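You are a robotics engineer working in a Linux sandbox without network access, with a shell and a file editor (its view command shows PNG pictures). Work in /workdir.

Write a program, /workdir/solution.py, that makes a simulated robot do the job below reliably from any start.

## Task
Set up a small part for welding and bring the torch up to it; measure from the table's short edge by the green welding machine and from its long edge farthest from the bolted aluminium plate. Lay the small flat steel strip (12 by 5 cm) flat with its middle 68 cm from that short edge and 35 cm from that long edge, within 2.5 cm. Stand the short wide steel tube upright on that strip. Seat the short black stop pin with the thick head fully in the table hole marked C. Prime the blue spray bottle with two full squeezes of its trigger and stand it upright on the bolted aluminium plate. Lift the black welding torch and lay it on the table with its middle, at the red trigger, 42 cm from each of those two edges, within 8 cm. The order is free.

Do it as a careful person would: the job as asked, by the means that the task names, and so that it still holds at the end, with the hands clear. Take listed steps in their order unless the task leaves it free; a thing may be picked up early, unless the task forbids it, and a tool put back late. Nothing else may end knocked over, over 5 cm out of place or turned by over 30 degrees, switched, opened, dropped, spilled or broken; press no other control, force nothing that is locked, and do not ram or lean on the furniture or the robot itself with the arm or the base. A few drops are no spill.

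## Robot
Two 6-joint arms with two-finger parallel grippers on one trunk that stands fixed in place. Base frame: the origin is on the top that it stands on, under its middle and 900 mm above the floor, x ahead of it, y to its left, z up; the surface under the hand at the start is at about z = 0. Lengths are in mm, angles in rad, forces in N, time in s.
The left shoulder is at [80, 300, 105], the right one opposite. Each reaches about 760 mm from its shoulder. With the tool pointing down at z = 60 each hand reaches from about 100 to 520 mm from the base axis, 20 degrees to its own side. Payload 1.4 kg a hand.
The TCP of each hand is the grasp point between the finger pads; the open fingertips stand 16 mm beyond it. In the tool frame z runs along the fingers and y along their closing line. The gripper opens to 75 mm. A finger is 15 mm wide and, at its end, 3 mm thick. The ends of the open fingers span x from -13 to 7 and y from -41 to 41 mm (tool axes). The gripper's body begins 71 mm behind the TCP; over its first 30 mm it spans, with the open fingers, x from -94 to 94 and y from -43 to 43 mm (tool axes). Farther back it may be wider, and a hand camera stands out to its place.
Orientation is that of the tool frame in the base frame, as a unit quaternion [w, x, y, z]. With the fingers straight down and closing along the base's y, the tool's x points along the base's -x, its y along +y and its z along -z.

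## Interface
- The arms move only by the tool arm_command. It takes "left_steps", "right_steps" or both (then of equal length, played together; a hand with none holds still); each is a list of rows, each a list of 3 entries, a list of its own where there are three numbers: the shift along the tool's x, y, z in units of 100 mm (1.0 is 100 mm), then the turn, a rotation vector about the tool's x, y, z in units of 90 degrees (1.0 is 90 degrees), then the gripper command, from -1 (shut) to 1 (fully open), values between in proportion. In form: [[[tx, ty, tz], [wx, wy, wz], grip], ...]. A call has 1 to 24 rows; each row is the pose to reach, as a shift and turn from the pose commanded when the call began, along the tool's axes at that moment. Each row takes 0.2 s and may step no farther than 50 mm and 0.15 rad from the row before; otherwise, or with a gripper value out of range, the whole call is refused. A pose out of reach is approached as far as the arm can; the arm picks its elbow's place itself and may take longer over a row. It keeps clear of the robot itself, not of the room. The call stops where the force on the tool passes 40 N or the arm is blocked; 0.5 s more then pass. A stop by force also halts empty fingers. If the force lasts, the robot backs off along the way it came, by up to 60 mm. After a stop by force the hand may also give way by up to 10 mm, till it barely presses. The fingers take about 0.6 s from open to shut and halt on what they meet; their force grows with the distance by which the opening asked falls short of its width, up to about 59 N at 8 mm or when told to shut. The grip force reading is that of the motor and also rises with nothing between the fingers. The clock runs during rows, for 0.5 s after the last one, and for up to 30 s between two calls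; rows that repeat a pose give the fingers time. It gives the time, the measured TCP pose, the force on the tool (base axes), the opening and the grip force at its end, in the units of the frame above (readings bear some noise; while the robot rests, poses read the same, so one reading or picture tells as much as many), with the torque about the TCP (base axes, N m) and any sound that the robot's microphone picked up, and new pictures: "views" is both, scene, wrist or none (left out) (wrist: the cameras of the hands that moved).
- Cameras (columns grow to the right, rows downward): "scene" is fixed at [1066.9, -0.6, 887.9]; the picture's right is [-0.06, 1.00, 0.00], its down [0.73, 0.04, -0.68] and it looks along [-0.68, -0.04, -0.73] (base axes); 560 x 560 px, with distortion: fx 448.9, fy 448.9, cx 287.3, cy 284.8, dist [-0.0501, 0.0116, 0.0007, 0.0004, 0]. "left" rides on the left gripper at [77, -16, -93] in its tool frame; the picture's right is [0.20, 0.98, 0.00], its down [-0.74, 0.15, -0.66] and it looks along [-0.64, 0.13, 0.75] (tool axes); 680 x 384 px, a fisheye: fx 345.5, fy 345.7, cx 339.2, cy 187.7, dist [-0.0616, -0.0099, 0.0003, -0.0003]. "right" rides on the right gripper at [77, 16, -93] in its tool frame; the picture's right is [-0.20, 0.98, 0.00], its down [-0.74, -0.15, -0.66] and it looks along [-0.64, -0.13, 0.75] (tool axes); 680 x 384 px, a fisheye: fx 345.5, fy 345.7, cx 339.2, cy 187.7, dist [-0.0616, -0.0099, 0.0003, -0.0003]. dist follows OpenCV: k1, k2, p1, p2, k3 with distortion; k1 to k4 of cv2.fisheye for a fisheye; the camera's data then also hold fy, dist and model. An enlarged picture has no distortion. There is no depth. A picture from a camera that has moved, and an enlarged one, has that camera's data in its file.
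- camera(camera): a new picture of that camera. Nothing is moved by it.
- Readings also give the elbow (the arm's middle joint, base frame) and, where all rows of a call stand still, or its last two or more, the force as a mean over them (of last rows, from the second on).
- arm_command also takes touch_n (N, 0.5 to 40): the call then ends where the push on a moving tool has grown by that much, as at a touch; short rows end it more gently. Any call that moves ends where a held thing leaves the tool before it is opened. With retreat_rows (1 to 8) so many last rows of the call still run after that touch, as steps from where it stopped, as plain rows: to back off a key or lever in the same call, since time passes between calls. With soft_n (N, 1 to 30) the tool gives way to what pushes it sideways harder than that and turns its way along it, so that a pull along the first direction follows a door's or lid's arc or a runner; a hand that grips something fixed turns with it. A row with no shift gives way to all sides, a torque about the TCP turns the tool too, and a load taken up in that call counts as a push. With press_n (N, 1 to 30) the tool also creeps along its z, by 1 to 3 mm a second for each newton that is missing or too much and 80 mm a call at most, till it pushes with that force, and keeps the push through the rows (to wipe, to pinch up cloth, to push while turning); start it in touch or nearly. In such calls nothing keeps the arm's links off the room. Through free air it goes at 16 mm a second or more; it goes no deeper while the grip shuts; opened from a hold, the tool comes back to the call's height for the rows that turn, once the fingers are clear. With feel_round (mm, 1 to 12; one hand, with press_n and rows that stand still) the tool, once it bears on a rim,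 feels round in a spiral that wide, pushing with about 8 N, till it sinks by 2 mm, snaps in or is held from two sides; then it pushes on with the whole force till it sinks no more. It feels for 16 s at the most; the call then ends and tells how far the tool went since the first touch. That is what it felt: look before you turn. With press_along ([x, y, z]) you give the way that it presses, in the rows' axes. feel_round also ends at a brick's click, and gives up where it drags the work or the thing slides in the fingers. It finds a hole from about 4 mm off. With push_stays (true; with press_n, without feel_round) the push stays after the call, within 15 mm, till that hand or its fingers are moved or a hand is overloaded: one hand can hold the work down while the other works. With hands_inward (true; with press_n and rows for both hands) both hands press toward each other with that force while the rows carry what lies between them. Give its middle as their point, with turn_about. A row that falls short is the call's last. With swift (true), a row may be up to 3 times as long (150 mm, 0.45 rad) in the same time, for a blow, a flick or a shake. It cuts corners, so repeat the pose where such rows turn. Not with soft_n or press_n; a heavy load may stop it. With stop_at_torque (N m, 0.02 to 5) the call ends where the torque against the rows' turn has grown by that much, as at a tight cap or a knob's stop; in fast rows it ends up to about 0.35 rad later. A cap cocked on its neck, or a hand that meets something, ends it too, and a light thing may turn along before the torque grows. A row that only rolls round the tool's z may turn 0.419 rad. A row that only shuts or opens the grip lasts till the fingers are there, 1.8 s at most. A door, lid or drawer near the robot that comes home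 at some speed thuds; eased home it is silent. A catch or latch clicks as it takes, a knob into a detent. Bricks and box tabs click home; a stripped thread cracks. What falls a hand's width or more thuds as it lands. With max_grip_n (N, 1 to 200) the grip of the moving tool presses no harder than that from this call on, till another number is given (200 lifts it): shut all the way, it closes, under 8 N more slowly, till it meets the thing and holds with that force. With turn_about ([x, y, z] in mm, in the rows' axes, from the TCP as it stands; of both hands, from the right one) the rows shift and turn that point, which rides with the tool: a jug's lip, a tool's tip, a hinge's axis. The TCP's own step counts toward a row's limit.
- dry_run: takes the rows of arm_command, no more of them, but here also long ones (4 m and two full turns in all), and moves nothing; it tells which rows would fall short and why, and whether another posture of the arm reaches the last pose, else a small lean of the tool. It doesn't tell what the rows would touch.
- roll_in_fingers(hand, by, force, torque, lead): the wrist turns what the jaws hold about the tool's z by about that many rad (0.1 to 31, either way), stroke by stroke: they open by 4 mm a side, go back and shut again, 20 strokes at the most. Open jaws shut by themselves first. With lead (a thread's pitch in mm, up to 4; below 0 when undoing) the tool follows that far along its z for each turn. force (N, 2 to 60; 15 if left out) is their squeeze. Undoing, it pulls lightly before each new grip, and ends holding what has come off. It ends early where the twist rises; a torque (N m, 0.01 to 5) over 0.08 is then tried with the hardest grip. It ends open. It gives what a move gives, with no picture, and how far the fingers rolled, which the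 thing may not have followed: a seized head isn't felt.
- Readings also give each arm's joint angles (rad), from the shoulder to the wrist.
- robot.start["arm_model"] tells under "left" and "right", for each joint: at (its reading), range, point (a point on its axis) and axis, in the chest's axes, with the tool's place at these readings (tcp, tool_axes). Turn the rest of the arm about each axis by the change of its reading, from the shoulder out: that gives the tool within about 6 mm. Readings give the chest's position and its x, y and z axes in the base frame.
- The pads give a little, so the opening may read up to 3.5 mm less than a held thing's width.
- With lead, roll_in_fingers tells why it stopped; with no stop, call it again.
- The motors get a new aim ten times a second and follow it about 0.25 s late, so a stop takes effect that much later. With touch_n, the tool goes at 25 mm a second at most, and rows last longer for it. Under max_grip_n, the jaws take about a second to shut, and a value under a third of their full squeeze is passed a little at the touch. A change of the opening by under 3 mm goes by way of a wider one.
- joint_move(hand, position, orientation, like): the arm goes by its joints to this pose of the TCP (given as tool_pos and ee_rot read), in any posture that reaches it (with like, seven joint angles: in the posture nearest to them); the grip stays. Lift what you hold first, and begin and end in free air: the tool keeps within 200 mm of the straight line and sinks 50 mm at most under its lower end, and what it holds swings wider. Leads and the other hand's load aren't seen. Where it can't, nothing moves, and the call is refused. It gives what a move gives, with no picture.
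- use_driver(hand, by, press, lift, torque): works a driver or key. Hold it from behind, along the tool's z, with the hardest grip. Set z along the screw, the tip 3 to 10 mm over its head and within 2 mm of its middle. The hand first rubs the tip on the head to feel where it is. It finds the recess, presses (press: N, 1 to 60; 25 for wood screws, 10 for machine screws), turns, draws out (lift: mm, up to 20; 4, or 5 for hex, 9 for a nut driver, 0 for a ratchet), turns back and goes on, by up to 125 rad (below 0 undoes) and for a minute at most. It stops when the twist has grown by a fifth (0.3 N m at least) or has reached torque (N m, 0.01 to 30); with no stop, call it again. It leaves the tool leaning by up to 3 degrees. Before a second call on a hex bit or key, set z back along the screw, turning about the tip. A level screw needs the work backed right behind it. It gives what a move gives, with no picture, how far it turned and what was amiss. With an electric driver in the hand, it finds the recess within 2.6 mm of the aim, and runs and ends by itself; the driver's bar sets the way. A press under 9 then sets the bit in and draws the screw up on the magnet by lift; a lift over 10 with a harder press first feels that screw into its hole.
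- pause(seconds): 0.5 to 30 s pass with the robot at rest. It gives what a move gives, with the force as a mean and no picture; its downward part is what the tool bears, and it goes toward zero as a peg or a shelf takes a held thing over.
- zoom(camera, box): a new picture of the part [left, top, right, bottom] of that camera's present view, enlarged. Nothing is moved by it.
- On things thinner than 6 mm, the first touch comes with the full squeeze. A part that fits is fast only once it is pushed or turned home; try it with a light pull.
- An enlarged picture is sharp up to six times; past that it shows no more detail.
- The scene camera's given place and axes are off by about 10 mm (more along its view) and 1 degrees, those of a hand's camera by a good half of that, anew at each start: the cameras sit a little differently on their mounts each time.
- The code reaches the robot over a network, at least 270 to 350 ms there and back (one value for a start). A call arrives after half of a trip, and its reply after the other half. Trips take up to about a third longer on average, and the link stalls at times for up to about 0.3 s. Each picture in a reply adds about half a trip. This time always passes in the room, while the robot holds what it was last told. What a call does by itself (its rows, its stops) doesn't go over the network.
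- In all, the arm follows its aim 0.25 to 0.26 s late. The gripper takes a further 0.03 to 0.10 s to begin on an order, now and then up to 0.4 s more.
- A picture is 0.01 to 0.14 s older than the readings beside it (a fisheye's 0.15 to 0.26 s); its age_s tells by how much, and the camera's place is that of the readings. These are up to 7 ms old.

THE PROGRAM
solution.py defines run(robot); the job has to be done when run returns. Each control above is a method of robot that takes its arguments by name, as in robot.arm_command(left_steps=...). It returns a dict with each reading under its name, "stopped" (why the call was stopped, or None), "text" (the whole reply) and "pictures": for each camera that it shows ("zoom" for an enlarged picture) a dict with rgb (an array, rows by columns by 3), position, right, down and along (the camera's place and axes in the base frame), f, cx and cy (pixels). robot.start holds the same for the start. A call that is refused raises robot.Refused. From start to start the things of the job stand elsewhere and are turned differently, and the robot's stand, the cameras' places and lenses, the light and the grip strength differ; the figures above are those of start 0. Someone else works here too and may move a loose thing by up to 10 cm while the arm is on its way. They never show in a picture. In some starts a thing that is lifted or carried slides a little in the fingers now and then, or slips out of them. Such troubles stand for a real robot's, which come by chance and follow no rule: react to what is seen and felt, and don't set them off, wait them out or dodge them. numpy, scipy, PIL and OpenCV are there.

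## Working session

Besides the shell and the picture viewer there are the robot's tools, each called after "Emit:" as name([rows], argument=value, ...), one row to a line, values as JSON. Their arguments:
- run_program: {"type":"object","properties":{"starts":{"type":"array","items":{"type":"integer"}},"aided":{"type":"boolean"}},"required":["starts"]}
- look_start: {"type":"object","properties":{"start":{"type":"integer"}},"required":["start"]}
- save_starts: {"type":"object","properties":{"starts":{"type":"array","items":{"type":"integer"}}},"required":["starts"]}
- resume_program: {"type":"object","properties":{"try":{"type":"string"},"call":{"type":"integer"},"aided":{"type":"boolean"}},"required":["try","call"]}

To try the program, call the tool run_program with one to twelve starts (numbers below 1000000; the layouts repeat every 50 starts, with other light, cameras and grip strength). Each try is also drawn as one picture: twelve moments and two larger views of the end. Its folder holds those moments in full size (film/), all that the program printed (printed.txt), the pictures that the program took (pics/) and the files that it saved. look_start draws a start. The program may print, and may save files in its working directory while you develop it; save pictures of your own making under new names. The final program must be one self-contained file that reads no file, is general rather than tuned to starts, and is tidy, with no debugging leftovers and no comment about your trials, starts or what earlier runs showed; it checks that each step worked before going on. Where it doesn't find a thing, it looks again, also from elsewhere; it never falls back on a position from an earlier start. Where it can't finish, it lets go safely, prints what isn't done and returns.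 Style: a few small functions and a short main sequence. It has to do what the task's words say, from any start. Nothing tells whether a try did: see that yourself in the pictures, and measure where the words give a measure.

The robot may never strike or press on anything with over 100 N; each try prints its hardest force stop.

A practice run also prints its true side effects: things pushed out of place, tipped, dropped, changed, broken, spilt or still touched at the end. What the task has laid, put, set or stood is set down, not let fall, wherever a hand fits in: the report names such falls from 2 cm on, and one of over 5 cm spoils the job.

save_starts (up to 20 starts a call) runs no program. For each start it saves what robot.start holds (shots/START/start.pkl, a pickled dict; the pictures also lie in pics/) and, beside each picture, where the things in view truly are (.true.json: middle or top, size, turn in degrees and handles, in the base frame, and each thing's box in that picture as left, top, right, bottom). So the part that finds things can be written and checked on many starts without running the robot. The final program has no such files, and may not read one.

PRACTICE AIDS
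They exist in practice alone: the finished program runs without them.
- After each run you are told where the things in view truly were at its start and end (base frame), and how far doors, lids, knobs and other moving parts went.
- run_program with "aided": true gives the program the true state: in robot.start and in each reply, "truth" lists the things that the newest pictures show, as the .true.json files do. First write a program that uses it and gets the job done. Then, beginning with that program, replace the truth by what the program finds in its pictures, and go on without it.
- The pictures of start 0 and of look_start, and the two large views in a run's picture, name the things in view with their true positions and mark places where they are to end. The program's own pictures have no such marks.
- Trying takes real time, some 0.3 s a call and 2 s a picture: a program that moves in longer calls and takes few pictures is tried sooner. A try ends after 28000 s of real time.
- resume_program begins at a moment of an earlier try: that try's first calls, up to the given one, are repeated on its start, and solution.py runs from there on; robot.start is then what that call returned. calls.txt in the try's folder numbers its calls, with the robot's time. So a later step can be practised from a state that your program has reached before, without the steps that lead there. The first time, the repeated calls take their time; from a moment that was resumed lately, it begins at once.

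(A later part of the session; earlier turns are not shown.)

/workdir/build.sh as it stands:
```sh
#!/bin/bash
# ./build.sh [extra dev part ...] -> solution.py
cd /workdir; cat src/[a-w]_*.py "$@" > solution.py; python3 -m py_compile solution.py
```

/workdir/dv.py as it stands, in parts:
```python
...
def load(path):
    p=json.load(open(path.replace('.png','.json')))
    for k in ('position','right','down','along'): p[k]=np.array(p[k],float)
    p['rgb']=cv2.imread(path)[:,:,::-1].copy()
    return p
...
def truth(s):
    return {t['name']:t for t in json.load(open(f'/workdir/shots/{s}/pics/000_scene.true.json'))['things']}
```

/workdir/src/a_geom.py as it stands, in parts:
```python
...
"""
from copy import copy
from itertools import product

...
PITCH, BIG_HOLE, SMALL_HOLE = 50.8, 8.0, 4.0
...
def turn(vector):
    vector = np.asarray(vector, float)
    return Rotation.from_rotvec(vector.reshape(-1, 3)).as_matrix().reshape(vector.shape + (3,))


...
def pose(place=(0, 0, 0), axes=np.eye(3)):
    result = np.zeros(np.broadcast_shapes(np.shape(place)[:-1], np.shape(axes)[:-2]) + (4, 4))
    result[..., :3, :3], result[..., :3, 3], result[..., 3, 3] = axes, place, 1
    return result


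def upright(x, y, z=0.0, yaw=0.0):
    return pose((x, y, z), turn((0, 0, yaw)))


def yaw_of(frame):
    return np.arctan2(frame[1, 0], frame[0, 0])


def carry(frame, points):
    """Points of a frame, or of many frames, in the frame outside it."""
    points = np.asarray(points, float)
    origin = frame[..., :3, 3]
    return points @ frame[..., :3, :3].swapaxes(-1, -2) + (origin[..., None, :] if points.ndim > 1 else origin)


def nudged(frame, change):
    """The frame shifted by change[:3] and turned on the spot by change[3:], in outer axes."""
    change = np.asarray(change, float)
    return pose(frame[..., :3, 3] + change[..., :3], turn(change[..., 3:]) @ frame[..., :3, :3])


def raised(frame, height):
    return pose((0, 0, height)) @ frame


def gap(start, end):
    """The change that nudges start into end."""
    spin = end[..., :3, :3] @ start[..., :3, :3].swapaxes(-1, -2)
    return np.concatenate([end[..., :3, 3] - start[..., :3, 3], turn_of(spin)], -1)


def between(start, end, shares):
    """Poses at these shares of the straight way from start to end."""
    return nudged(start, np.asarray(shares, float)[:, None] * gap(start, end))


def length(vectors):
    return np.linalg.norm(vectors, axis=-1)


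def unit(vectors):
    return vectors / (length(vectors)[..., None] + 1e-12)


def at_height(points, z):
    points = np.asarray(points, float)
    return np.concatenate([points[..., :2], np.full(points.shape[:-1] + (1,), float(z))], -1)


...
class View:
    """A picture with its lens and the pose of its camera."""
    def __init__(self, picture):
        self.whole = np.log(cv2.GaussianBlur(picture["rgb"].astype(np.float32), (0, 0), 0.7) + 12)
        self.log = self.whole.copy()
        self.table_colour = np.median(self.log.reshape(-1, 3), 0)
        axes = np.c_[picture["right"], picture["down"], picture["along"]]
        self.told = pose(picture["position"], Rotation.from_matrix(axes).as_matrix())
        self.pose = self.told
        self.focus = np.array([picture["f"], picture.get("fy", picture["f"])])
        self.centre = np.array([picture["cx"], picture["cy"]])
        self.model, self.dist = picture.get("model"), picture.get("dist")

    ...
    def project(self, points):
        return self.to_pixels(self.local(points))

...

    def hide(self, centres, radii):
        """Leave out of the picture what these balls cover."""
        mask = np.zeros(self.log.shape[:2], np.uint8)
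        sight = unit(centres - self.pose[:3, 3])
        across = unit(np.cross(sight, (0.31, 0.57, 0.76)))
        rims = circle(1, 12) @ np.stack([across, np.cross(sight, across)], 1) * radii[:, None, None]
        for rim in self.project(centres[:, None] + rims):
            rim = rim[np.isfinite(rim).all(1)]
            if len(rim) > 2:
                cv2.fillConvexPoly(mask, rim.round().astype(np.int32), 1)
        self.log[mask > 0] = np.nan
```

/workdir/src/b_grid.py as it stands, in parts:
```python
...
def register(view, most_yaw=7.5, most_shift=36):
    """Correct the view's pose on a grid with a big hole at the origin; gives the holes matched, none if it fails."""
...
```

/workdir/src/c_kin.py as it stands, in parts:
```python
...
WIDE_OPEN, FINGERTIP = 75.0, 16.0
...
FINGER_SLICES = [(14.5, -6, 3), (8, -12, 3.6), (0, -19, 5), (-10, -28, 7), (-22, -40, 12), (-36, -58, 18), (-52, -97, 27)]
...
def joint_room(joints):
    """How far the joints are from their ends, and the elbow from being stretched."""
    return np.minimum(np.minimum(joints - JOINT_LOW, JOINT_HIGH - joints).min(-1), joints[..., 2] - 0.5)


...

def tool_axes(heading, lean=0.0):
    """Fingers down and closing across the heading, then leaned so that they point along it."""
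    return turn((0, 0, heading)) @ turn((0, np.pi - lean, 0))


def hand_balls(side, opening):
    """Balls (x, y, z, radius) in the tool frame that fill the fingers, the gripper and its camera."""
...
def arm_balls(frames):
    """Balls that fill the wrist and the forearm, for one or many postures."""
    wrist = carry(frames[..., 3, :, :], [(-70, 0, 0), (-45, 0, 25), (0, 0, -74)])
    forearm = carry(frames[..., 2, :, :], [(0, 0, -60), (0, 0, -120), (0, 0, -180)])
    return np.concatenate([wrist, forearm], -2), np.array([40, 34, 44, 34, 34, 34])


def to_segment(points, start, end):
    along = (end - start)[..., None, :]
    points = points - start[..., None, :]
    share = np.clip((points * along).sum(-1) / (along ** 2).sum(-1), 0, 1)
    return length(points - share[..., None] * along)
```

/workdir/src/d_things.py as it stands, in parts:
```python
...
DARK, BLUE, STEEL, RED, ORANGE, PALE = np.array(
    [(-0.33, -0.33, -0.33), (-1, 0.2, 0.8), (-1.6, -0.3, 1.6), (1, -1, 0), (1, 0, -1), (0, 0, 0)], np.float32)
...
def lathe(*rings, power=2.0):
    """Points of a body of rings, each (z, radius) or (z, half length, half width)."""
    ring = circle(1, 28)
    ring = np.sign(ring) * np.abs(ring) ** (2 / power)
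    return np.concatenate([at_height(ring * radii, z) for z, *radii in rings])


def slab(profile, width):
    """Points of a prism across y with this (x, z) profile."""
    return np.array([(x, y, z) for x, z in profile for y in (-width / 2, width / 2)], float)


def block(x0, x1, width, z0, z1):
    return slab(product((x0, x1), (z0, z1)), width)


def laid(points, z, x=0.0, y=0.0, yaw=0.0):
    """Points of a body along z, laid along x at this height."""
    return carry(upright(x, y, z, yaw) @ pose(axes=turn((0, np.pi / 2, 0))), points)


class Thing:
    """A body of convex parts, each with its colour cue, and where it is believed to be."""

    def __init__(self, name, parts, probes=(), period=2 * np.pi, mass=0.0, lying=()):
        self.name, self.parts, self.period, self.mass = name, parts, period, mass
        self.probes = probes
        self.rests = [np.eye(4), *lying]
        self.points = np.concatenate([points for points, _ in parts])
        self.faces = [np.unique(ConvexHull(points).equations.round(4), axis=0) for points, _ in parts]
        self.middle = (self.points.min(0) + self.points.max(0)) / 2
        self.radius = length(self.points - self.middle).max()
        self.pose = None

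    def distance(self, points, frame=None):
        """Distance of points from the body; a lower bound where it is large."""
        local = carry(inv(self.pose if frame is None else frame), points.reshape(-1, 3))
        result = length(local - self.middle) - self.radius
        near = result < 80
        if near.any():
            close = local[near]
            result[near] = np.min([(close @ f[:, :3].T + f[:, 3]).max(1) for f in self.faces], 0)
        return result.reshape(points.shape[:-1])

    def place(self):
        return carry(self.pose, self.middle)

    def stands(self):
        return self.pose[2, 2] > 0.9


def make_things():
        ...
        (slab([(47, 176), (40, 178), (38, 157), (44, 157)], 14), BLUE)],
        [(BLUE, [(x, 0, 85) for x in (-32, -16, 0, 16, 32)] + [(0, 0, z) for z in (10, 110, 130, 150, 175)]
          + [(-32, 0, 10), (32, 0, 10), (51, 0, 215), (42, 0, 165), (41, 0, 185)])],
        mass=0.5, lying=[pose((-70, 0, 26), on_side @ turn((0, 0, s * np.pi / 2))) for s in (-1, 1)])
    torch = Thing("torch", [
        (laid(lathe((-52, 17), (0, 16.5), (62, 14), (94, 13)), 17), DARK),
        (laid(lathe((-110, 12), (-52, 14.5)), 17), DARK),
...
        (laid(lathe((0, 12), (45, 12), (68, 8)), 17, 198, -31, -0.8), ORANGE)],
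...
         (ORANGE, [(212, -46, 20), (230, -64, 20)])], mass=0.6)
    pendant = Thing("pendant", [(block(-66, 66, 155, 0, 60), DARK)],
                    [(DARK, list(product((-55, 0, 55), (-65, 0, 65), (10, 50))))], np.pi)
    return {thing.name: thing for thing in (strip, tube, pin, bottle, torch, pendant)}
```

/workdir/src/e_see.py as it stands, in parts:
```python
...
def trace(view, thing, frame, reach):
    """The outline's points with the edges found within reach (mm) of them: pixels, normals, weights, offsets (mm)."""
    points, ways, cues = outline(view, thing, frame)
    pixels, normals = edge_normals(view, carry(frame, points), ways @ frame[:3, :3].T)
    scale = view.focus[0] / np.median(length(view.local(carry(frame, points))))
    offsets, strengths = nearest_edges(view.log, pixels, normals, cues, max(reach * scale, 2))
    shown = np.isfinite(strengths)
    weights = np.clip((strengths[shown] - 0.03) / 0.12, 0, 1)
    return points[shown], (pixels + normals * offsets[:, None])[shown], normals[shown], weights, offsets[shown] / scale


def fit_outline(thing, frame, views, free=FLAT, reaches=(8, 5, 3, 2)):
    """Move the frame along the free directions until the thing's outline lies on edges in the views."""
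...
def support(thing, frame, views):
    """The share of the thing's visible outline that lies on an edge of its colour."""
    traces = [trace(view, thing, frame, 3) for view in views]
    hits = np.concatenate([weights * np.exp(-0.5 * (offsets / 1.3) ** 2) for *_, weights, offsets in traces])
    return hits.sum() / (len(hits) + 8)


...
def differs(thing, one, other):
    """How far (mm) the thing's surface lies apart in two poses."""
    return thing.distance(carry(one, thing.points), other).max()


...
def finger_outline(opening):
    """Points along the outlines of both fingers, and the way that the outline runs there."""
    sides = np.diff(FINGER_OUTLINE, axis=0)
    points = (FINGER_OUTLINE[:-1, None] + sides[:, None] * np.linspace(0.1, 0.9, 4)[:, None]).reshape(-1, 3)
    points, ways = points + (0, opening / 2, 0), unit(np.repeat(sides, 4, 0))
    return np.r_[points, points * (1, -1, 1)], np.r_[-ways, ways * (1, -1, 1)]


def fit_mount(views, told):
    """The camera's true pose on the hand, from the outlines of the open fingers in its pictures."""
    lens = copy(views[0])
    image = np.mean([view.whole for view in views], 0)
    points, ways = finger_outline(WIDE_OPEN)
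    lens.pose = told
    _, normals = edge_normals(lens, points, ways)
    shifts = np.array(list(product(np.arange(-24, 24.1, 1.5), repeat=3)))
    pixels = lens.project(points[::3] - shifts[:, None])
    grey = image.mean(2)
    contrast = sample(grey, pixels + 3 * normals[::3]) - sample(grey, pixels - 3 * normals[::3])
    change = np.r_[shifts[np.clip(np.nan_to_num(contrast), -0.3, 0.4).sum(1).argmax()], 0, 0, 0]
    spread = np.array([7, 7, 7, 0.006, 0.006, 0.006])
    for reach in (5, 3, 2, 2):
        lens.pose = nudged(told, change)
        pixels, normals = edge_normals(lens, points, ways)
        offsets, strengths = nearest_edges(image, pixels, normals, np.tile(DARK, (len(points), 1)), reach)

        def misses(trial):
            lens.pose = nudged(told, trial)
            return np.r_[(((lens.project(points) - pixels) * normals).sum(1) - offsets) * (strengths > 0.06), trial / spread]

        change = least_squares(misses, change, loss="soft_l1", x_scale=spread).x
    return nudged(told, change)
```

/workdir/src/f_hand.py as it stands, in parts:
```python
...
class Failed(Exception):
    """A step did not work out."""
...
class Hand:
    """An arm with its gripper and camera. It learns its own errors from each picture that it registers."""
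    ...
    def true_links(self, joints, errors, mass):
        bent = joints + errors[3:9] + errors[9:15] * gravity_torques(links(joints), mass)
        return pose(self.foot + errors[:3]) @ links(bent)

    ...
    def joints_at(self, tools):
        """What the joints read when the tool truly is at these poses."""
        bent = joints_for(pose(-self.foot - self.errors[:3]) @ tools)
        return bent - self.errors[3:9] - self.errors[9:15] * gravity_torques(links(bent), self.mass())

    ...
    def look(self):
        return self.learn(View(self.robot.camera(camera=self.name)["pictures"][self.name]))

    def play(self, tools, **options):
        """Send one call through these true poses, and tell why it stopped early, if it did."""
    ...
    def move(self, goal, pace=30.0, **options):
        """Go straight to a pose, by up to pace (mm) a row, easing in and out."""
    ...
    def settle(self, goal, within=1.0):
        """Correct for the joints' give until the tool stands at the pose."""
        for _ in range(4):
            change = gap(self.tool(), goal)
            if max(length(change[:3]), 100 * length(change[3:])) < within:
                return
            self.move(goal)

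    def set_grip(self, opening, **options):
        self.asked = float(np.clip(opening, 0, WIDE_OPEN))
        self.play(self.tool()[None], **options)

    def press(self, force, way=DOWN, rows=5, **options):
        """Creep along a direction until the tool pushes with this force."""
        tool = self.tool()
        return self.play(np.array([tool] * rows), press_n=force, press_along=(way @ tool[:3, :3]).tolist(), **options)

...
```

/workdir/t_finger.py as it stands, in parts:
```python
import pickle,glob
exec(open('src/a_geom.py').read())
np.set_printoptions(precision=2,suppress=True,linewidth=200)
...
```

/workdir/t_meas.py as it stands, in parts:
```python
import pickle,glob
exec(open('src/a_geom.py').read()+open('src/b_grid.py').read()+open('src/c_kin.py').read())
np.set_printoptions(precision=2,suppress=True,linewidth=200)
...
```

```bash
cd /workdir && df -h . | tail -1
python3 - <<'E'
p='src/a_geom.py'; s=open(p).read()
a=s.index('    def hide(')
s=s[:a]+'''    def without(self, bodies):
        """The view with the parts left out that these convex bodies (sets of points) cover."""
        mask = np.zeros(self.log.shape[:2], np.uint8)
        for points in bodies:
            pixels = self.project(points)
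            pixels = pixels[np.isfinite(pixels).all(1)]
            if len(pixels) > 2:
                cv2.fillConvexPoly(mask, cv2.convexHull(pixels.round().astype(np.int32)), 1)
        rest = copy(self)
        rest.log = np.where(mask[..., None] > 0, np.float32("nan"), self.log)
        return rest
'''
s=s.replace('''        self.whole = np.log(cv2.GaussianBlur(picture["rgb"].astype(np.float32), (0, 0), 0.7) + 12)
        self.log = self.whole.copy()
''','''        self.log = np.log(cv2.GaussianBlur(picture["rgb"].astype(np.float32), (0, 0), 0.7) + 12)
''')
s=s.replace('''    """The frame shifted by change[:3] and turned on the spot by change[3:], in outer axes."""''','''    """The frame shifted by change[:3] and turned on the spot by change[3:], in outer axes."""''')
s=s.replace('''def gap(start, end):''','''def backed(tool, distance):
    return tool @ pose((0, 0, -distance))


def gap(start, end):''')
s=s.replace("from copy import copy\n","from collections import namedtuple\nfrom copy import copy\n")
open(p,'w').write(s)

p='src/e_see.py'; s=open(p).read()
s=s.replace("view.whole","view.log").replace("finger_outline(WIDE_OPEN)","finger_outline(WIDE_OPEN - 0.9)")
open(p,'w').write(s)

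p='src/c_kin.py'; s=open(p).read()
s=s.replace('''def tool_axes(heading, lean=0.0):
    """Fingers down and closing across the heading, then leaned so that they point along it."""
    return turn((0, 0, heading)) @ turn((0, np.pi - lean, 0))
''','''def tools_at(places, headings, leans):
    """Tool poses of all these kinds: fingers down and closing across the heading, then leaned to point along it."""
    return np.array([pose(place, turn((0, 0, heading)) @ turn((0, np.pi - lean, 0)))
                     for place, heading, lean in product(places, headings, leans)])


def fingers(opening, margin):
    """The two fingers as convex sets of points in the tool frame."""
    corners = np.array([(x, opening / 2 + y, z + margin) for z, edge, thick in FINGER_SLICES[:-1] + [(16, -5, 2.5)]
                        for x in (edge - margin, 7 + margin) for y in (-margin, thick + margin)])
    return corners, corners * (1, -1, 1)
''')
open(p,'w').write(s)

p='src/d_things.py'; s=open(p).read()
a=s.index('class Thing:')
s=s[:a]+'''Grip = namedtuple("Grip", "tools width opening cost")
ALL_ROUND, ALONG, ACROSS = np.arange(24) * np.pi / 12, (0, np.pi), (np.pi / 2, -np.pi / 2)


class Thing:
    """A body of convex parts, each with its colour cue; the ways to grip it; and where it is believed to be."""

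    def __init__(self, name, parts, probes=(), grips=(), period=2 * np.pi, mass=0.0, lying=()):
        self.name, self.parts, self.probes, self.grips = name, parts, probes, grips
        self.period, self.mass, self.rests = period, mass, [np.eye(4), *lying]
        self.points = np.concatenate([points for points, _ in parts])
        self.faces = [np.unique(ConvexHull(points).equations.round(4), axis=0) for points, _ in parts]
        self.middle = (self.points.min(0) + self.points.max(0)) / 2
        self.radius = length(self.points - self.middle).max()
        self.skin = skin_of([points for points, _ in parts])
        self.pose = None

    def distance(self, points, frame=None):
        """Distance of points from the body; a lower bound where it is large."""
        local = carry(inv(self.pose if frame is None else frame), points.reshape(-1, 3))
        result = length(local - np.clip(local, self.points.min(0), self.points.max(0)))
        near = result < 70
        result[near] = np.min([(local[near] @ f[:, :3].T + f[:, 3]).max(1) for f in self.faces], 0)
        return result.reshape(points.shape[:-1])

    def place(self):
        return carry(self.pose, self.middle)

    def stands(self):
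        return self.pose[2, 2] > 0.9

    def bodies(self):
        return [carry(self.pose, points) for points, _ in self.parts]


def skin_of(parts, apart=18):
    """Points spread evenly over the hulls of these sets of points."""
    shares = np.array([(a, b, 8 - a - b) for a in range(9) for b in range(9 - a)]) / 8
    points = np.concatenate([(shares @ part[ConvexHull(part).simplices]).reshape(-1, 3) for part in parts])
    points = points[np.argsort(-length(points - points.mean(0)))]
    return points[np.unique(np.floor(points / apart), axis=0, return_index=True)[1]]


def make_things():
    on_side = turn((0, np.pi / 2, 0))
    steep, slanted = (0, 0.2, -0.2), (0.5, 0.8, 1.0, -0.5, -0.8, -1.0)
    flat = (0.6, 0.8, 1.0, 1.2, 1.4, -0.8, -1.2)
    strip = Thing(
        "strip", [(block(-60, 60, 50, 0, 6), STEEL)],
        [(STEEL, list(product((-50, -25, 0, 25, 50), (-16, 0, 16), (5,))))],
        [Grip(tools_at([(x, 0, 17)], ALONG, [0]), 50, opening, abs(x) / 4 + (70 - opening) / 2)
         for x in (0, -22, 22) for opening in (70, 61)], np.pi, 0.28)
    tube = Thing(
        "tube", [(lathe((0, 19), (30, 19)), PALE)], [(DARK, lathe((10, 12), (25, 12))[::5])],
        [Grip(tools_at([(0, 0, 23)], ALL_ROUND, steep), 38, 64, 0),
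         Grip(tools_at([(0, 0, 23)], ALL_ROUND, slanted), 38, 56, 8)], 0, 0.07, [pose((-15, 0, 19), on_side)])
    pin = Thing(
        "pin", [(lathe((21, 11.5), (22, 12.3), (62.5, 12.3), (64, 11)), DARK), (lathe((0, 6.5), (1.5, 7.6), (21, 7.6)), DARK)],
        [(DARK, np.r_[lathe((30, 7), (55, 7))[::7], [(0, 0, 10), (0, 0, 20), (0, 0, 40)]])],
        [Grip(tools_at([(0, 0, 52)], ALL_ROUND, [0]), 24.6, 56, 0),
         Grip(backed(tools_at([(0, 0, 45)], ALL_ROUND, steep + slanted), 7), 24.6, 48, 8)],
        0, 0.19, [pose((-40, 0, 12.3), on_side)])
    bottle = Thing("bottle", [
        (lathe((0, 38, 23), (5, 41, 26), (72, 41, 26), (88, 38.5, 24.5), (100, 33, 21.5), power=2.3), BLUE),
        (lathe((100, 33, 21.5), (120, 22, 16.5), (135, 15, 14), power=2.2), BLUE),
        (lathe((135, 13.7), (194, 13.3)), BLUE),
        (lathe((164, 16.3), (183, 16.3)), BLUE),
        (slab([(-32, 211), (-25, 221), (42, 224.5), (44, 205), (10, 194), (-16, 192.5)], 23), PALE),
        (slab([(-38, 185), (-32, 211), (-16, 192.5), (-32, 182)], 23), PALE),
        (block(44, 58, 16, 208, 223), BLUE),
        (slab([(31, 201), (40, 203), (47, 176), (40, 178)], 14), BLUE),
        (slab([(47, 176), (40, 178), (38, 157), (44, 157)], 14), BLUE)],
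        [(BLUE, [(x, 0, 85) for x in (-32, -16, 0, 16, 32)] + [(0, 0, z) for z in (10, 110, 130, 150, 175)]
          + [(-32, 0, 10), (32, 0, 10), (51, 0, 215), (42, 0, 165), (41, 0, 185)])],
        [Grip(tools_at([(0, 0, 209)], ALONG, flat), 23, 75, 2),
         Grip(tools_at([(0, 0, 174)], ALL_ROUND, flat), 32.6, 70, 0),
         Grip(tools_at([(0, 0, 149)], ALL_ROUND, flat), 27, 48, 2)],
        mass=0.5, lying=[pose((-70, 0, 26), on_side @ turn((0, 0, s * np.pi / 2))) for s in (-1, 1)])
    torch = Thing("torch", [
        (laid(lathe((-52, 17), (0, 16.5), (62, 14), (94, 13)), 17), DARK),
        (laid(lathe((-110, 12), (-52, 14.5)), 17), DARK),
        (np.array([(x, y, z) for x, y in ((34, -17), (34, -27), (84, -22), (84, -12)) for z in (11, 23)], float), RED),
        (laid(lathe((0, 12), (45, 12), (68, 8)), 17, 198, -31, -0.8), ORANGE),
        (laid(lathe((94, 7), (175, 7)), 17), PALE)],
        [(DARK, [(x, 0, 20) for x in range(-90, 91, 30)]), (RED, [(45, -22, 20), (70, -19, 20)]),
         (ORANGE, [(212, -46, 20), (230, -64, 20)])],
        [Grip(tools_at([(8, 0, 20)], [np.pi], [0]), 33, 70, 0), Grip(tools_at([(-10, 0, 20)], ALONG, [0]), 33, 70, 6)],
        mass=0.6)
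    pendant = Thing("pendant", [(block(-66, 66, 155, 0, 60), DARK)],
                    [(DARK, list(product((-55, 0, 55), (-65, 0, 65), (10, 50))))], period=np.pi)
    plate = Thing("plate", [(block(-135, 135, 260, 0, 13), PALE)], period=np.pi / 2)
    return {thing.name: thing for thing in (strip, tube, pin, bottle, torch, pendant, plate)}
'''
open(p,'w').write(s)

p='src/f_hand.py'; s=open(p).read()
s+='''
    def bodies(self):
        """Convex sets of points that cover the arm, for leaving it out of pictures."""
        centres, radii = self.balls()
        ball = unit(np.array([way for way in product((-1, 0, 1), repeat=3) if any(way)], float))
        return [centre + 1.25 * radius * ball for centre, radius in zip(centres, radii) if radius > 12] + self.fingers()

    def fingers(self):
        return [carry(self.tool(), finger) for finger in fingers(self.opening, 1.5)]
'''
open(p,'w').write(s)
E
cat > src/g_cell.py <<'E'


# ---------------------------------------------------------------- the cell and its cameras

class Cell:
    """The robot's hands, the scene camera and what is known of the table."""

    def __init__(self, robot):
        self.robot, self.things = robot, make_things()
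        self.scene = View(robot.start["pictures"]["scene"])
        self.nodes = register(self.scene, most_shift=60)
        shift, ahead = gap(self.scene.told, self.scene.pose)[:3], self.scene.pose[:3, 2]
        self.origin = shift - ahead * shift[2] / ahead[2]
        self.hands = [Hand(robot, name, self.origin) for name in ("right", "left")]
        self.homes = {hand: tools_at([hand.foot + (175, 20 * hand.side, 150)], [0], [0.1])[0] for hand in self.hands}

    def other(self, hand):
        return self.hands[hand is self.hands[0]]

    def placed(self, *spared):
        """The things whose places are known and that no hand holds."""
        spared += tuple(hand.load for hand in self.hands)
        return [thing for thing in self.things.values() if thing.pose is not None and thing not in spared]

    def scene_view(self, centre, half):
        """An enlarged picture from the scene camera of what lies within half (mm) of a point."""
        size = half * self.scene.focus[0] / self.scene.local(centre)[2]
        box = np.r_[self.scene.project(centre) - size, self.scene.project(centre) + size]
        box = np.clip(box, 0, np.tile(self.scene.log.shape[1::-1], 2)).round().astype(int)
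        view = View(self.robot.zoom(camera="scene", box=box.tolist())["pictures"]["zoom"])
        view.pose = self.scene.pose
        return view.without(self.hands[0].bodies() + self.hands[1].bodies())

    def hand_view(self, hand):
        view = hand.look()
        return view.without(hand.fingers() + self.other(hand).bodies())
E
cat > src/h_plan.py <<'E'


# ---------------------------------------------------------------- planning

BACK, LIFT, ROOM = 65.0, 45.0, 20.0


def margins(cell, hand, tools, opening, spared=(), floor=0.0):
    """How far (mm) the arm and its load keep from things, from the robot and from the joints' ends at each pose."""
    joints = hand.joints_at(tools)
    frames = hand.true_links(joints, hand.errors, 0)
    balls = hand_balls(hand.side, opening)
    if hand.load:
        balls = np.r_[balls, np.pad(carry(hand.hold, hand.load.skin), ((0, 0), (0, 1)))]
    own, (arm, arm_radii) = carry(tools, balls[:, :3]), arm_balls(frames)
    centres, radii = np.concatenate([own, arm], -2), np.r_[balls[:, 3], arm_radii]
    gaps = [thing.distance(centres) - thing.bulge for thing in cell.placed(*spared)]
    gaps.append(to_segment(centres, cell.origin, cell.origin + (0, 0, 900)) - 45)
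    heights = (centres[..., 2] - radii).min(-1)
    limits = [(np.min(gaps, 0) - radii).min(-1), 140 * joint_room(joints),
              heights - floor if floor else np.where(heights > -0.5, ROOM, heights)]
    shoulder, elbow = frames[..., 0, :3, 3], frames[..., 1, :3, 3]
    for start, end in ((shoulder, elbow), (shoulder, at_height(shoulder, 0))):
        limits.append((to_segment(own, start, end) - balls[:, 3]).min(-1) - 50)
    others, other_radii = cell.other(hand).balls()
    big, others, other_radii = radii > 14, others[other_radii > 14], other_radii[other_radii > 14]
    apart = length(centres[..., big, None, :] - others) - radii[big, None] - other_radii
    return np.min(limits + [apart.min((-1, -2)) - 30], 0)


def work_margins(cell, hand, tools, opening, spared=()):
    """The margins for coming up to these poses along the fingers and for rising from them."""
    near = [margins(cell, hand, backed(tools, back), opening, spared) for back in (0, BACK / 3, BACK * 2 / 3, BACK)]
    return np.min(near + [140 * joint_room(hand.joints_at(raised(tools, LIFT)))], 0)


def way_through(start, stops):
    """Poses close together along straight legs."""
    legs = zip([start, *stops], stops)
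    return np.concatenate([between(a, b, np.linspace(0, 1, 2 + int(extent(a, b) / 18))) for a, b in legs])


def extent(start, end):
    """How far the parts of a hand move between two poses."""
    change = gap(start, end)
    return length(change[..., :3]) + 120 * length(change[..., 3:])


def route(cell, hand, goal):
    """Stops on a short way to the goal that keeps clear of everything."""
    start, random = hand.tool(), np.random.default_rng(0)
    tilt = 0 if hand.load else 0.35

    def clear(tools):
        return margins(cell, hand, tools, hand.opening, floor=15)

    def stops_near(share):
        changes = random.normal(size=(250, 6)) * (60, 60, 45, tilt, tilt, 0.5) * random.uniform(0.2, 2, (250, 1))
        stops = nudged(between(start, goal, [share]), changes + (0, 0, 25, 0, 0, 0))
        return stops[clear(stops) > ROOM]

    def ways():
        yield [goal]
        detours = [[stop, goal] for stop in stops_near(0.5)]
        detours += [[one, two, goal] for one, two in zip(stops_near(0.1), stops_near(0.9))]
        yield from sorted(detours, key=lambda way: extent(np.array([start, *way[:-1]]), np.array(way)).sum())

    best, ends = (-np.inf, None), clear(np.array([start, goal]))
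    for way in ways():
        tools = way_through(start, way)
        needed = np.minimum(ends[0] + extent(start, tools) / 6, ends[1] + extent(tools, goal) / 6).clip(None, ROOM + 1) - 1
        margin = clear(tools)
        if (margin >= needed).all():
            return way
        best = max(best, ((margin - np.minimum(needed, 6)).min(), way), key=lambda entry: entry[0])
    if best[0] < 0:
        raise Failed(f"no free way for the {hand.name} hand")
    return best[1]


def travel(cell, hand, goal):
    for stop in route(cell, hand, goal):
        if hand.move(stop, 25 if hand.load else 40):
            raise Failed(f"the {hand.name} hand was stopped on its way")


def choose_grip(cell, thing, ends):
    """The hand, grip, tool pose on the thing and end pose with the most room for moving the thing to one of the ends."""
    options = []
    for hand, grip in product(cell.hands, thing.grips):
        tools = grip.tools[joint_room(hand.joints_at(thing.pose @ grip.tools)) > 0.05]
        if len(tools):
            picks = thing.pose @ tools
            merit = worth(hand, picks, work_margins(cell, hand, picks, grip.opening)) - grip.cost
            merit -= extent(hand.tool(), picks) / 100
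            options += [(merit[k], hand, grip, tools[k]) for k in np.nonzero(np.isfinite(merit))[0]]
    best = -np.inf, None
    for merit, hand, grip, tool in sorted(options, key=lambda option: -option[0]):
        if merit + ROOM > best[0]:
            puts = ends @ tool
            total = merit + worth(hand, puts, work_margins(cell, hand, puts, grip.opening, (thing,)))
            total -= extent(thing.pose @ tool, puts) / 100
            best = max(best, (total.max(), (hand, grip, tool, ends[total.argmax()])), key=lambda entry: entry[0])
    if best[1] is None:
        raise Failed(f"no hand can move the {thing.name} from where it is")
    return best[1]


def worth(hand, tools, margin):
    """How good these poses are to work in: roomy, with the joints far from their ends."""
    ease = np.minimum(joint_room(hand.joints_at(tools)), 0.5) - 0.5
    return np.where(margin > 2, np.minimum(margin, ROOM) + 12 * ease, -np.inf)
E
python3 - <<'E'
p='/workdir/src/d_things.py'; s=open(p).read()
s=s.replace("period=2 * np.pi, mass=0.0, lying=()):","period=2 * np.pi, mass=0.0, lying=(), bulge=0.0):")
s=s.replace("        self.period, self.mass, self.rests = period, mass, [np.eye(4), *lying]\n","        self.period, self.mass, self.rests, self.bulge = period, mass, [np.eye(4), *lying], bulge\n")
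s=s.replace("(10, 50))))], period=np.pi)","(10, 50))))], period=np.pi, bulge=12)")
open(p,'w').write(s)
E
```

```text
/dev/vda        252G  1.6G   80G   2% /
```

```bash
cd /workdir && python3 - <<'E'
p='/workdir/src/d_things.py'; s=open(p).read()
s=s.replace(", lying=(), bulge=0.0):",", lying=(), extras=()):")
s=s.replace("self.period, self.mass, self.rests, self.bulge = period, mass, [np.eye(4), *lying], bulge","self.period, self.mass, self.rests = period, mass, [np.eye(4), *lying]")
s=s.replace('''        self.points = np.concatenate([points for points, _ in parts])
        self.faces = [np.unique(ConvexHull(points).equations.round(4), axis=0) for points, _ in parts]
''','''        self.solids = [points for points, _ in parts] + list(extras)
        self.points = np.concatenate(self.solids)
        self.faces = [np.unique(ConvexHull(points).equations.round(4), axis=0) for points in self.solids]
''')
s=s.replace("skin_of([points for points, _ in parts])","skin_of(self.solids)").replace("return [carry(self.pose, points) for points, _ in self.parts]","return [carry(self.pose, points) for points in self.solids]")
s=s.replace("period=np.pi, bulge=12)","period=np.pi,\n                    extras=[block(-66, 66, 155, 60, 88)])")
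s=s.replace(""", -0.8), ORANGE),
        (laid(lathe((94, 7), (175, 7)), 17), PALE)],""",""", -0.8), ORANGE)],""")
s=s.replace("        mass=0.6)","        mass=0.6, extras=[laid(lathe((94, 8), (175, 8)), 17)])")
open(p,'w').write(s)
p='/workdir/src/h_plan.py'; s=open(p).read()
s=s.replace(" - thing.bulge","")
open(p,'w').write(s)
E
cat > src/i_find.py <<'E'


def locate(cell, thing, hand):
    view = cell.hand_view(hand).without([body for other in cell.placed(thing, cell.things["plate"]) for body in other.bodies()])
    thing.pose = fit_outline(thing, thing.pose, [view])
    return support(thing, thing.pose, [view])
E
cat > src/j_handle.py <<'E'


# ---------------------------------------------------------------- handling

def pick_up(cell, thing, ends):
    """Grip the thing and lift it; gives the hand, its grip and the end pose that it can reach."""
    for _ in range(4):
        hand, grip, tool, end = choose_grip(cell, thing, ends)
        expected = thing.pose
        travel(cell, hand, backed(expected @ tool, BACK))
        locate(cell, thing, hand)
        if differs(thing, expected, thing.pose) < 6:
            break
    else:
        raise Failed(f"the {thing.name} is not where it seems to be")
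    goal = thing.pose @ tool
    hand.set_grip(grip.opening)
    hand.settle(backed(goal, BACK), 2)
    if hand.move(backed(goal, 1), touch_n=12):
        raise Failed(f"the fingers met something on their way to the {thing.name}")
    hand.settle(goal)
    hand.set_grip(0)
    if not -4.5 < hand.opening - grip.width < 2:
        raise Failed(f"the fingers missed the {thing.name}")
    offset = carry(inv(hand.tool()), goal[:3, 3])
    hand.load, hand.hold = thing, pose(offset * (1, 0, 1)) @ inv(tool)
    hand.move(raised(hand.tool(), LIFT), 15)
    return hand, grip, end


def let_go(hand, opening):
    thing, hand.load = hand.load, None
    thing.pose = hand.tool() @ hand.hold
    hand.set_grip(opening)
    hand.move(backed(hand.tool(), BACK), 20)
    hand.set_grip(WIDE_OPEN)


def set_down(hand, end):
    goal = end @ inv(hand.hold)
    hand.settle(raised(goal, 8))
    hand.move(raised(goal, -4), touch_n=6)


def seat(hand, end):
    goal = end @ inv(hand.hold)
    hand.settle(raised(goal, 25), 0.7)
    hand.move(raised(goal, -3), touch_n=8)
    if hand.tool()[2, 3] - goal[2, 3] > 3:
        hand.press(14, feel_round=5)
    hand.press(15)


def move_thing(cell, thing, ends, lower=set_down):
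    hand, grip, end = pick_up(cell, thing, ends)
    locate_held(cell, hand)
    travel(cell, hand, raised(end, LIFT + max(0, -end[2, 3])) @ inv(hand.hold))
    locate_held(cell, hand)
    lower(hand, end)
    let_go(hand, grip.opening)
    locate(cell, thing, hand)
    return hand


def locate_held(cell, hand):
    cell.hand_view(hand)
    cell.scene_view(hand.load.place() * 0 + carry(hand.tool() @ hand.hold, hand.load.middle), hand.load.radius + 40)
E
cat > src/x_debug.py <<'E'


# ================= development only
import pickle, time, traceback, functools
np.set_printoptions(precision=1, suppress=True, linewidth=200)
NAMES = dict(strip='steel coupon', tube='tube offcut', pin='short stop pin', bottle='anti-spatter spray', torch='welding torch', pendant='control pendant', plate='aluminium adapter plate')
class D: truth = {}; fresh = {}; n = 0; log = []; last = None; cell = None; G = np.eye(4); t = 0; where = []
def gd(a, b):
    g = gap(a, b); return np.r_[g[:3], np.degrees(g[3:])]
def watch(robot):
    def take(r):
        D.fresh = {t['name']: t for t in r.get('truth') or []}; D.truth.update(D.fresh); D.last = r; D.t = r.get('t', D.t)
    take(robot.start)
    for name in ('arm_command', 'camera', 'zoom', 'pause'):
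        def call(_f=getattr(robot, name), _name=name, **kw):
            r = _f(**kw); D.n += 1; take(r)
            for c, p in (r.get('pictures') or {}).items(): p['call'] = D.n
            if _name == 'arm_command':
                if r['stopped'] or any('out of reach' in k for k in r): print('   #%d stop:' % D.n, str(r['stopped'])[:70], [(k, r[k]) for k in r if 'reach' in k])
                for k in r:
                    if 'sound' in k or 'heard' in k or 'feel' in k or 'felt' in k: print('   #%d' % D.n, k, r[k])
            return r
        setattr(robot, name, call)
def true_pose(name):
    t = D.truth.get(NAMES[name])
    if not t: return None
    c = np.array(t.get('centre', t.get('top'))); yaw = np.radians(t['yaw'])
    if name == 'strip': F = upright(c[0], c[1], c[2] - 3, yaw + np.pi / 2)
    if name == 'tube': F = upright(c[0], c[1], c[2] - 15)
    if name == 'pin': F = upright(c[0], c[1], c[2] - 32)
    if name == 'bottle': F = upright(c[0], c[1], c[2] - 112.5, yaw + np.pi) @ pose((-8.5, 0, 0))
    if name == 'torch': F = upright(c[0], c[1], c[2] - 17, yaw + np.radians(135)) @ pose((-66.5, 36, 0))
    if name == 'pendant': F = upright(c[0], c[1], 0, yaw + np.pi / 2)
    if name == 'plate': F = upright(c[0] - 10, c[1] - 9, 0)
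    return D.G @ F
def off(thing, frame=None):
    T = true_pose(thing.name); frame = thing.pose if frame is None else frame
    if T is None or frame is None: return 'no truth'
    y = (yaw_of(frame) - yaw_of(T) + thing.period / 2) % thing.period - thing.period / 2 if thing.period else 0
    return '%s yaw %.1f tilt %s%s' % (carry(frame, thing.middle) - carry(T, thing.middle), np.degrees(y), D.truth[NAMES[thing.name]].get('tilt'), '' if NAMES[thing.name] in D.fresh else ' (old)')
def anchor(cell):
    D.cell = cell
    if 'welding table' in D.truth:
        C = np.array([331.8, -187.4 + D.truth['welding table']['top'][1] + 10, 0])
        nodes = [PITCH * np.array([i, j, 0]) for i in range(-20, 20) for j in range(-20, 20) if (i + j) % 2 == 0]
        D.G = pose(min(nodes, key=lambda n: length(n - C - cell.origin)) - C); D.dy = C[1] + 187.4
        print('origin error', cell.origin - D.G[:3, 3])
def after(owner, name, say):
    f = getattr(owner, name) if isinstance(owner, type) else owner[name]
    @functools.wraps(f)
    def g(*a, **k):
        D.where.append(name)
        try: r = f(*a, **k)
        finally: D.where.pop()
        say(r, *a, **k); return r
    setattr(owner, name, g) if isinstance(owner, type) else owner.__setitem__(name, g)
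def keep(view, cell, *a):
    D.log.append(dict(call=D.n, where=list(D.where), pose=view.pose, hidden=np.packbits(np.isnan(view.log[..., 0])), G=D.G, truth=dict(D.truth), fresh=list(D.fresh),
                      hand=getattr(a[0], 'name', None), things={n: t.pose for n, t in cell.things.items()},
                      hands={h.name: dict(tool=h.tool(), opening=h.opening, load=h.load and h.load.name, hold=h.hold, n=len(h.sightings)) for h in cell.hands}))
    pickle.dump(D.log, open('log.pkl', 'wb'))
after(Cell, 'hand_view', keep); after(Cell, 'scene_view', keep)
def P(*a): print('#%d %.0fs' % (D.n, D.t), *a, flush=True)
def say_grip(r, cell, thing, ends):
    hand, grip, tool, end = r; T = thing.pose @ tool; z = T[:3, 2]
    P('grip', thing.name, hand.name, 'w', grip.width, 'o', grip.opening, 'heading %.0f lean %.2f' % (np.degrees(yaw_of(T[:, [1, 0]]) - np.pi / 2), np.arccos(-z[2])), 'end', carry(inv(D.G), end[:3, 3]), '%.0f' % np.degrees(yaw_of(end)))
G_ = globals()
after(G_, 'choose_grip', say_grip)
after(G_, 'route', lambda r, *a: len(r) > 1 and P('route via', len(r) - 1))
after(G_, 'locate', lambda r, cell, thing, *a: P('locate', thing.name, r, off(thing)))
after(G_, 'locate_held', lambda r, cell, hand: P('held', hand.opening, r, off(hand.load, hand.tool() @ hand.hold)))
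for n_ in ('set_down', 'seat'): after(G_, n_, lambda r, hand, end: P('lowered', gd(end, hand.tool() @ hand.hold), D.last[hand.name + '_contact_force']))
E
cat > src/y_exp.py <<'E'


def spun(place, count=24):
    return np.array([upright(*place, 2 * np.pi * k / count) for k in range(count)])
def run(robot):
    watch(robot); cell = Cell(robot); anchor(cell); T = cell.things; R, L = cell.hands
    W = lambda x, y, z=0: carry(D.G, (x, y + D.dy, z))
    cell.scene_view(W(330, -130, 40), 330); cell.scene_view(W(400, -260, 110), 170)
    D.truth.setdefault('control pendant', dict(centre=[231, -375 + D.dy, 33], yaw=-88))
    for n in T: T[n].pose = true_pose(n)
    try:
        for h in cell.hands:
            travel(cell, h, cell.homes[h]); cell.hand_view(h)
        cell.scene_view(W(300, -150, 0), 230)
        for n in T:
            if T[n].pose is None: T[n].pose = true_pose(n)
        travel(cell, R, tools_at([W(230, -200, 150)], [0.5], [0])[0]); cell.hand_view(R)
        move_thing(cell, T['bottle'], np.array([upright(*W(565, -60, 13), a) for a in np.radians([100, 115, 130, -50, -65, -80])]))
        hand = R; b = T['bottle']
        tools = b.pose @ backed(tools_at([(15.5, 0, 151)], ACROSS, [1.3, 1.45]), 5)
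        m = work_margins(cell, hand, tools, 75); P('squeeze margins', m); goal = tools[m.argmax()]; rel = inv(b.pose) @ goal
        travel(cell, hand, backed(goal, BACK)); locate(cell, b, hand); goal = b.pose @ rel
        hand.settle(backed(goal, BACK)); hand.move(goal, touch_n=10); hand.settle(goal)
        for o in (75, 62, 58, 54, 50, 46, 42, 0, 75, 0, 75):
            hand.asked = o; span = np.clip(o, 47, 62)
            hand.play(np.array([b.pose @ pose(((span - 62) / 2, 0, 0)) @ rel] * 4)); cell.scene_view(carry(b.pose, (10, 0, 170)), 90)
            P('squeeze', o, hand.opening, D.truth['anti-spatter spray trigger'].get('now'), off(b))
        hand.move(backed(goal, BACK)); travel(cell, R, cell.homes[R]); cell.scene_view(W(300, -150, 0), 230)
        if length(T['tube'].place() - W(250, -80)) < 100: move_thing(cell, T['tube'], spun(W(180, -210)))
        move_thing(cell, T['strip'], spun(W(250, -80), 4)[::2] if 0 else np.array([upright(*W(250, -80), a) for a in (0, np.pi)]))
        move_thing(cell, T['pin'], spun(W(331.8, -187.4, -21.5)), seat)
        move_thing(cell, T['tube'], spun(W(250, -80, 6)))
        travel(cell, R, cell.homes[R])
        t = T['torch']
        move_thing(cell, t, np.array([pose(W(320, 180) - carry(t.pose, (60, -20, 0))) @ t.pose]))
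        travel(cell, L, cell.homes[L]); cell.scene_view(W(330, -30, 0), 330)
    except Exception: traceback.print_exc()
E
./build.sh src/x_debug.py src/y_exp.py; python3 - <<'E'
from dv import truth
for s in range(30):
    t=truth(s); dy=t['welding table']['top'][1]+10
    f=lambda n:('%4d %4d'%(t[n]['centre'][0],t[n]['centre'][1]-dy) if n in t else '   -    -')
    print(s,'%3d'%dy,'strip',f('steel coupon'),'tube',f('tube offcut'),'bottle',f('anti-spatter spray'),t['anti-spatter spray']['yaw'])
E
```

```text
0   0 strip  366 -166 tube  177 -208 bottle  430 -201 -90.0
1 -50 strip  343 -162 tube  151 -143 bottle  394 -306 156.0
2 -50 strip  277 -159 tube  165 -175 bottle  413 -192 -178.0
3  50 strip  332 -168 tube  261 -202 bottle  414 -353 -115.0
4 -50 strip  241 -168 tube  180 -160 bottle  385 -284 135.0
5   0 strip  249 -177 tube  181  -74 bottle  377 -191 62.0
6   0 strip  239 -219 tube  180 -160 bottle  440 -240 150.0
7   0 strip  340 -159 tube  200 -214 bottle  426 -318 -1.0
8   0 strip  255 -186 tube  166 -184 bottle  382 -199 -18.0
9   0 strip  343 -167 tube  180 -115 bottle  438 -273 -140.0
10  50 strip  292 -157 tube  196 -161 bottle  452 -253 109.0
11   0 strip  349 -176 tube  180 -160 bottle  457 -206 156.0
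12   0 strip  326 -178 tube  229 -155 bottle  442 -320 -83.0
13 -50 strip  245 -218 tube  180 -160 bottle  385 -315 -63.0
14   0 strip  319 -167 tube  180 -160 bottle  412 -295 -168.0
15   0 strip  228 -200 tube  154 -186 bottle  441 -337 100.0
16  50 strip  293 -169 tube  171 -263 bottle  442 -259 23.0
17   0 strip  181  -88 tube  169 -201 bottle  404 -144 6.0
18 -50 strip  266 -220 tube  158 -136 bottle  390 -322 -37.0
19   0 strip  307 -160 tube  200 -175 bottle  451 -222 -148.0
20   0 strip  283 -163 tube  217 -133 bottle  415 -229 7.0
21  50 strip  232 -200 tube  151 -139 bottle  391 -281 -170.0
22   0 strip  290 -172 tube  201 -168 bottle  422 -253 24.0
23 -50 strip  288 -156 tube  150 -183 bottle  362 -248 -89.0
24  50 strip  235 -203 tube  160 -165 bottle  422 -297 113.0
25  50 strip  246 -210 tube  183 -158 bottle  383 -287 49.0
26   0 strip  357 -189 tube  180 -160 bottle  417 -304 -167.0
27   0 strip  278 -190 tube  180 -160 bottle  411 -187 149.0
28   0 strip  327 -176 tube  221 -130 bottle  438 -236 63.0
29   0 strip  279 -157 tube  217 -235 bottle  427 -251 149.0
```

Emit:
run_program(starts=[0], aided=true)

```text
start 0: the program ran to its end; ended at 129 s after 72 calls; force stops 0; side effects: none; picture: runs/010_start0/film.png
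truly, at the start (base frame, mm): welding torch middle [404.0, 88.0, 17.0], turned 118.0 degrees; welding table top [300.0, -10.0, 0.0], turned -90.0 degrees; short stop pin middle [230.0, 0.0, 32.0], turned -90.0 degrees; fixture hole marked C top [332.0, -187.0, -22.0], turned -90.0 degrees; steel coupon middle [366.0, -166.0, 3.0], turned 0.0 degrees; tube offcut middle [177.0, -208.0, 15.0], turned -88.0 degrees; anti-spatter spray middle [430.0, -201.0, 112.0], turned -90.0 degrees; anti-spatter spray trigger middle [430.0, -171.0, 180.0], turned to -0.0 degrees (shut 0.0, open 20.0); aluminium adapter plate top [596.0, -26.0, 13.0], turned -90.0 degrees; pendant power switch middle [262.0, -314.0, 64.0], turned to 12.0 degrees (shut -12.0, open 12.0); voltage trim knob middle [222.0, -314.0, 71.0], turned to -0.0 degrees (shut -90.0, open 90.0); pliers handle middle [420.0, 422.0, 125.0], turned to 0.1 degrees (shut 0.0, open 24.0); welding pliers middle [390.0, 430.0, 107.0], turned -13.0 degrees; arc enable button middle [182.0, -324.0, 61.0], slid to -0.0 (shut 0.0, open 2.0); emergency stop button middle [262.0, -429.0, 79.0], slid to 0.0 (shut 0.0, open 5.0); control pendant middle [231.0, -375.0, 33.0], turned -88.0 degrees
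truly, at the end (base frame, mm): welding torch middle [404.0, 88.0, 17.0], turned 118.0 degrees; welding table top [300.0, -10.0, 0.0], turned -90.0 degrees; short stop pin middle [230.0, 0.0, 32.0], turned -90.0 degrees; fixture hole marked C top [332.0, -187.0, -22.0], turned -90.0 degrees; steel coupon middle [277.0, -175.0, 3.0], turned 2.0 degrees; tube offcut middle [177.0, -208.0, 15.0], turned -88.0 degrees; anti-spatter spray middle [554.0, -57.0, 125.0], turned -95.0 degrees; anti-spatter spray trigger middle [557.0, -26.0, 193.0], turned to -0.0 degrees (shut 0.0, open 20.0); aluminium adapter plate top [596.0, -26.0, 13.0], turned -90.0 degrees; torch nozzle middle [337.0, -53.0, 17.0], turned 118.0 degrees; pendant power switch middle [262.0, -314.0, 64.0], turned to 12.0 degrees (shut -12.0, open 12.0); welding pliers middle [390.0, 430.0, 107.0], turned -13.0 degrees; pliers handle middle [420.0, 422.0, 125.0], turned to 0.1 degrees (shut 0.0, open 24.0); voltage trim knob middle [222.0, -314.0, 71.0], turned to -0.0 degrees (shut -90.0, open 90.0); steel tool stand middle [403.0, 441.0, 59.0], turned -58.0 degrees; arc enable button middle [182.0, -324.0, 61.0], slid to -0.0 (shut 0.0, open 2.0)
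truly, parts that move: anti-spatter spray trigger turns from 0 (shut) to 20 (open) degrees: -0 at the start, -0 to 20 on the way, -0 at the end; pendant power switch turns from -12 (shut) to 12 (open) degrees: 12 at the start, 12 to 12 on the way, 12 at the end; voltage trim knob turns from -90 (shut) to 90 (open) degrees: -0 at the start, -0 to -0 on the way, -0 at the end; pliers handle turns from 0 (shut) to 24 (open) degrees: 0.1 at the start, 0.1 to 0.1 on the way, 0.1 at the end; arc enable button slides from 0 (shut) to 2 (open) mm: -0 at the start, -0 to -0 on the way, -0 at the end; emergency stop button slides from 0 (shut) to 5 (open) mm: 0 at the start, 0 to 0 on the way, 0 at the end; clear button slides from 0 (shut) to 2 (open) mm: -0 at the start, -0 to -0 on the way, -0 at the end; gas test button slides from 0 (shut) to 2 (open) mm: -0 at the start, -0 to -0 on the way, -0 at the end
origin error [ 7.2 -5.6  0. ]
#7 16s route via 1
#10 23s grip bottle right w 32.6 o 70 heading 60 lean 1.20 end [565. -60.  13.] 100
#10 23s route via 1
#13 32s locate bottle 0.7167826580038543 [ 3.7  4.6 -0. ] yaw -0.2 tilt 0
#20 44s held 31.6 None [-0.9  5.3 -1.3] yaw 21.5 tilt 3
#23 50s held 31.6 None [-2.5  6.2 -2.1] yaw 21.6 tilt 0
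   #27 stop: stopped in row 1 (right hand): the force on the tool changed by as muc []
#31 61s locate bottle 0.572975570346425 [-1.8  1.  -0.7] yaw 8.1 tilt 0
#31 61s squeeze margins [-190.3 -206.3   -0.6    3.7]
#31 61s route via 2
#35 73s locate bottle 0.6436313034657337 [-1.2 -0.  -0.7] yaw 0.3 tilt 0
#41 83s squeeze 75 74.6 -0.0 [-3.2 -0.  -0.7] yaw 0.3 tilt 1
#43 85s squeeze 62 62.7 0.2 [-2.2 -1.  -0.7] yaw 0.3 tilt 1
#45 87s squeeze 58 58.2 8.5 [-2.2 -2.  -0.7] yaw 0.3 tilt 1
   #46 heard click
#47 89s squeeze 54 55.2 14.6 [-2.2 -2.  -1.7] yaw 0.3 tilt 1
#49 92s squeeze 50 51.9 20.0 [-2.2 -2.  -1.7] yaw -0.7 tilt 2
#51 94s squeeze 46 51.9 20.0 [-1.2 -2.  -1.7] yaw -0.7 tilt 2
#53 96s squeeze 42 51.9 20.0 [-2.2 -2.  -1.7] yaw -0.7 tilt 2
#55 98s squeeze 0 51.9 20.0 [-2.2 -1.  -1.7] yaw -0.7 tilt 2
#57 100s squeeze 75 74.8 -0.0 [-2.2 -5.  -0.7] yaw -2.7 tilt 1
   #58 heard click
#59 103s squeeze 0 51.2 20.0 [-2.2 -4.  -1.7] yaw -4.7 tilt 2
#61 105s squeeze 75 74.9 -0.0 [-1.2 -4.  -0.7] yaw -6.7 tilt 0
#64 111s grip strip right w 50 o 70 heading 90 lean 0.00 end [250. -80.   0.] 0
#64 111s route via 1
#67 118s locate strip 0.8730174894246681 [0.2 0.2 0. ] yaw -0.1 tilt 0
Traceback (most recent call last):
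  File "solution.py", line 1107, in run
    move_thing(cell, T['strip'], spun(W(250, -80), 4)[::2] if 0 else np.array([upright(*W(250, -80), a) for a in (0, np.pi)]))
    ~~~~~~~~~~^^^^^^^^^^^^^^^^^^^^^^^^^^^^^^^^^^^^^^^^^^^^^^^^^^^^^^^^^^^^^^^^^^^^^^^^^^^^^^^^^^^^^^^^^^^^^^^^^^^^^^^^^^^^^^^^
  File "solution.py", line 993, in move_thing
    hand, grip, end = pick_up(cell, thing, ends)
                      ~~~~~~~^^^^^^^^^^^^^^^^^^^
  File "solution.py", line 962, in pick_up
    raise Failed(f"the fingers missed the {thing.name}")
<run_path>.Failed: the fingers missed the strip
```

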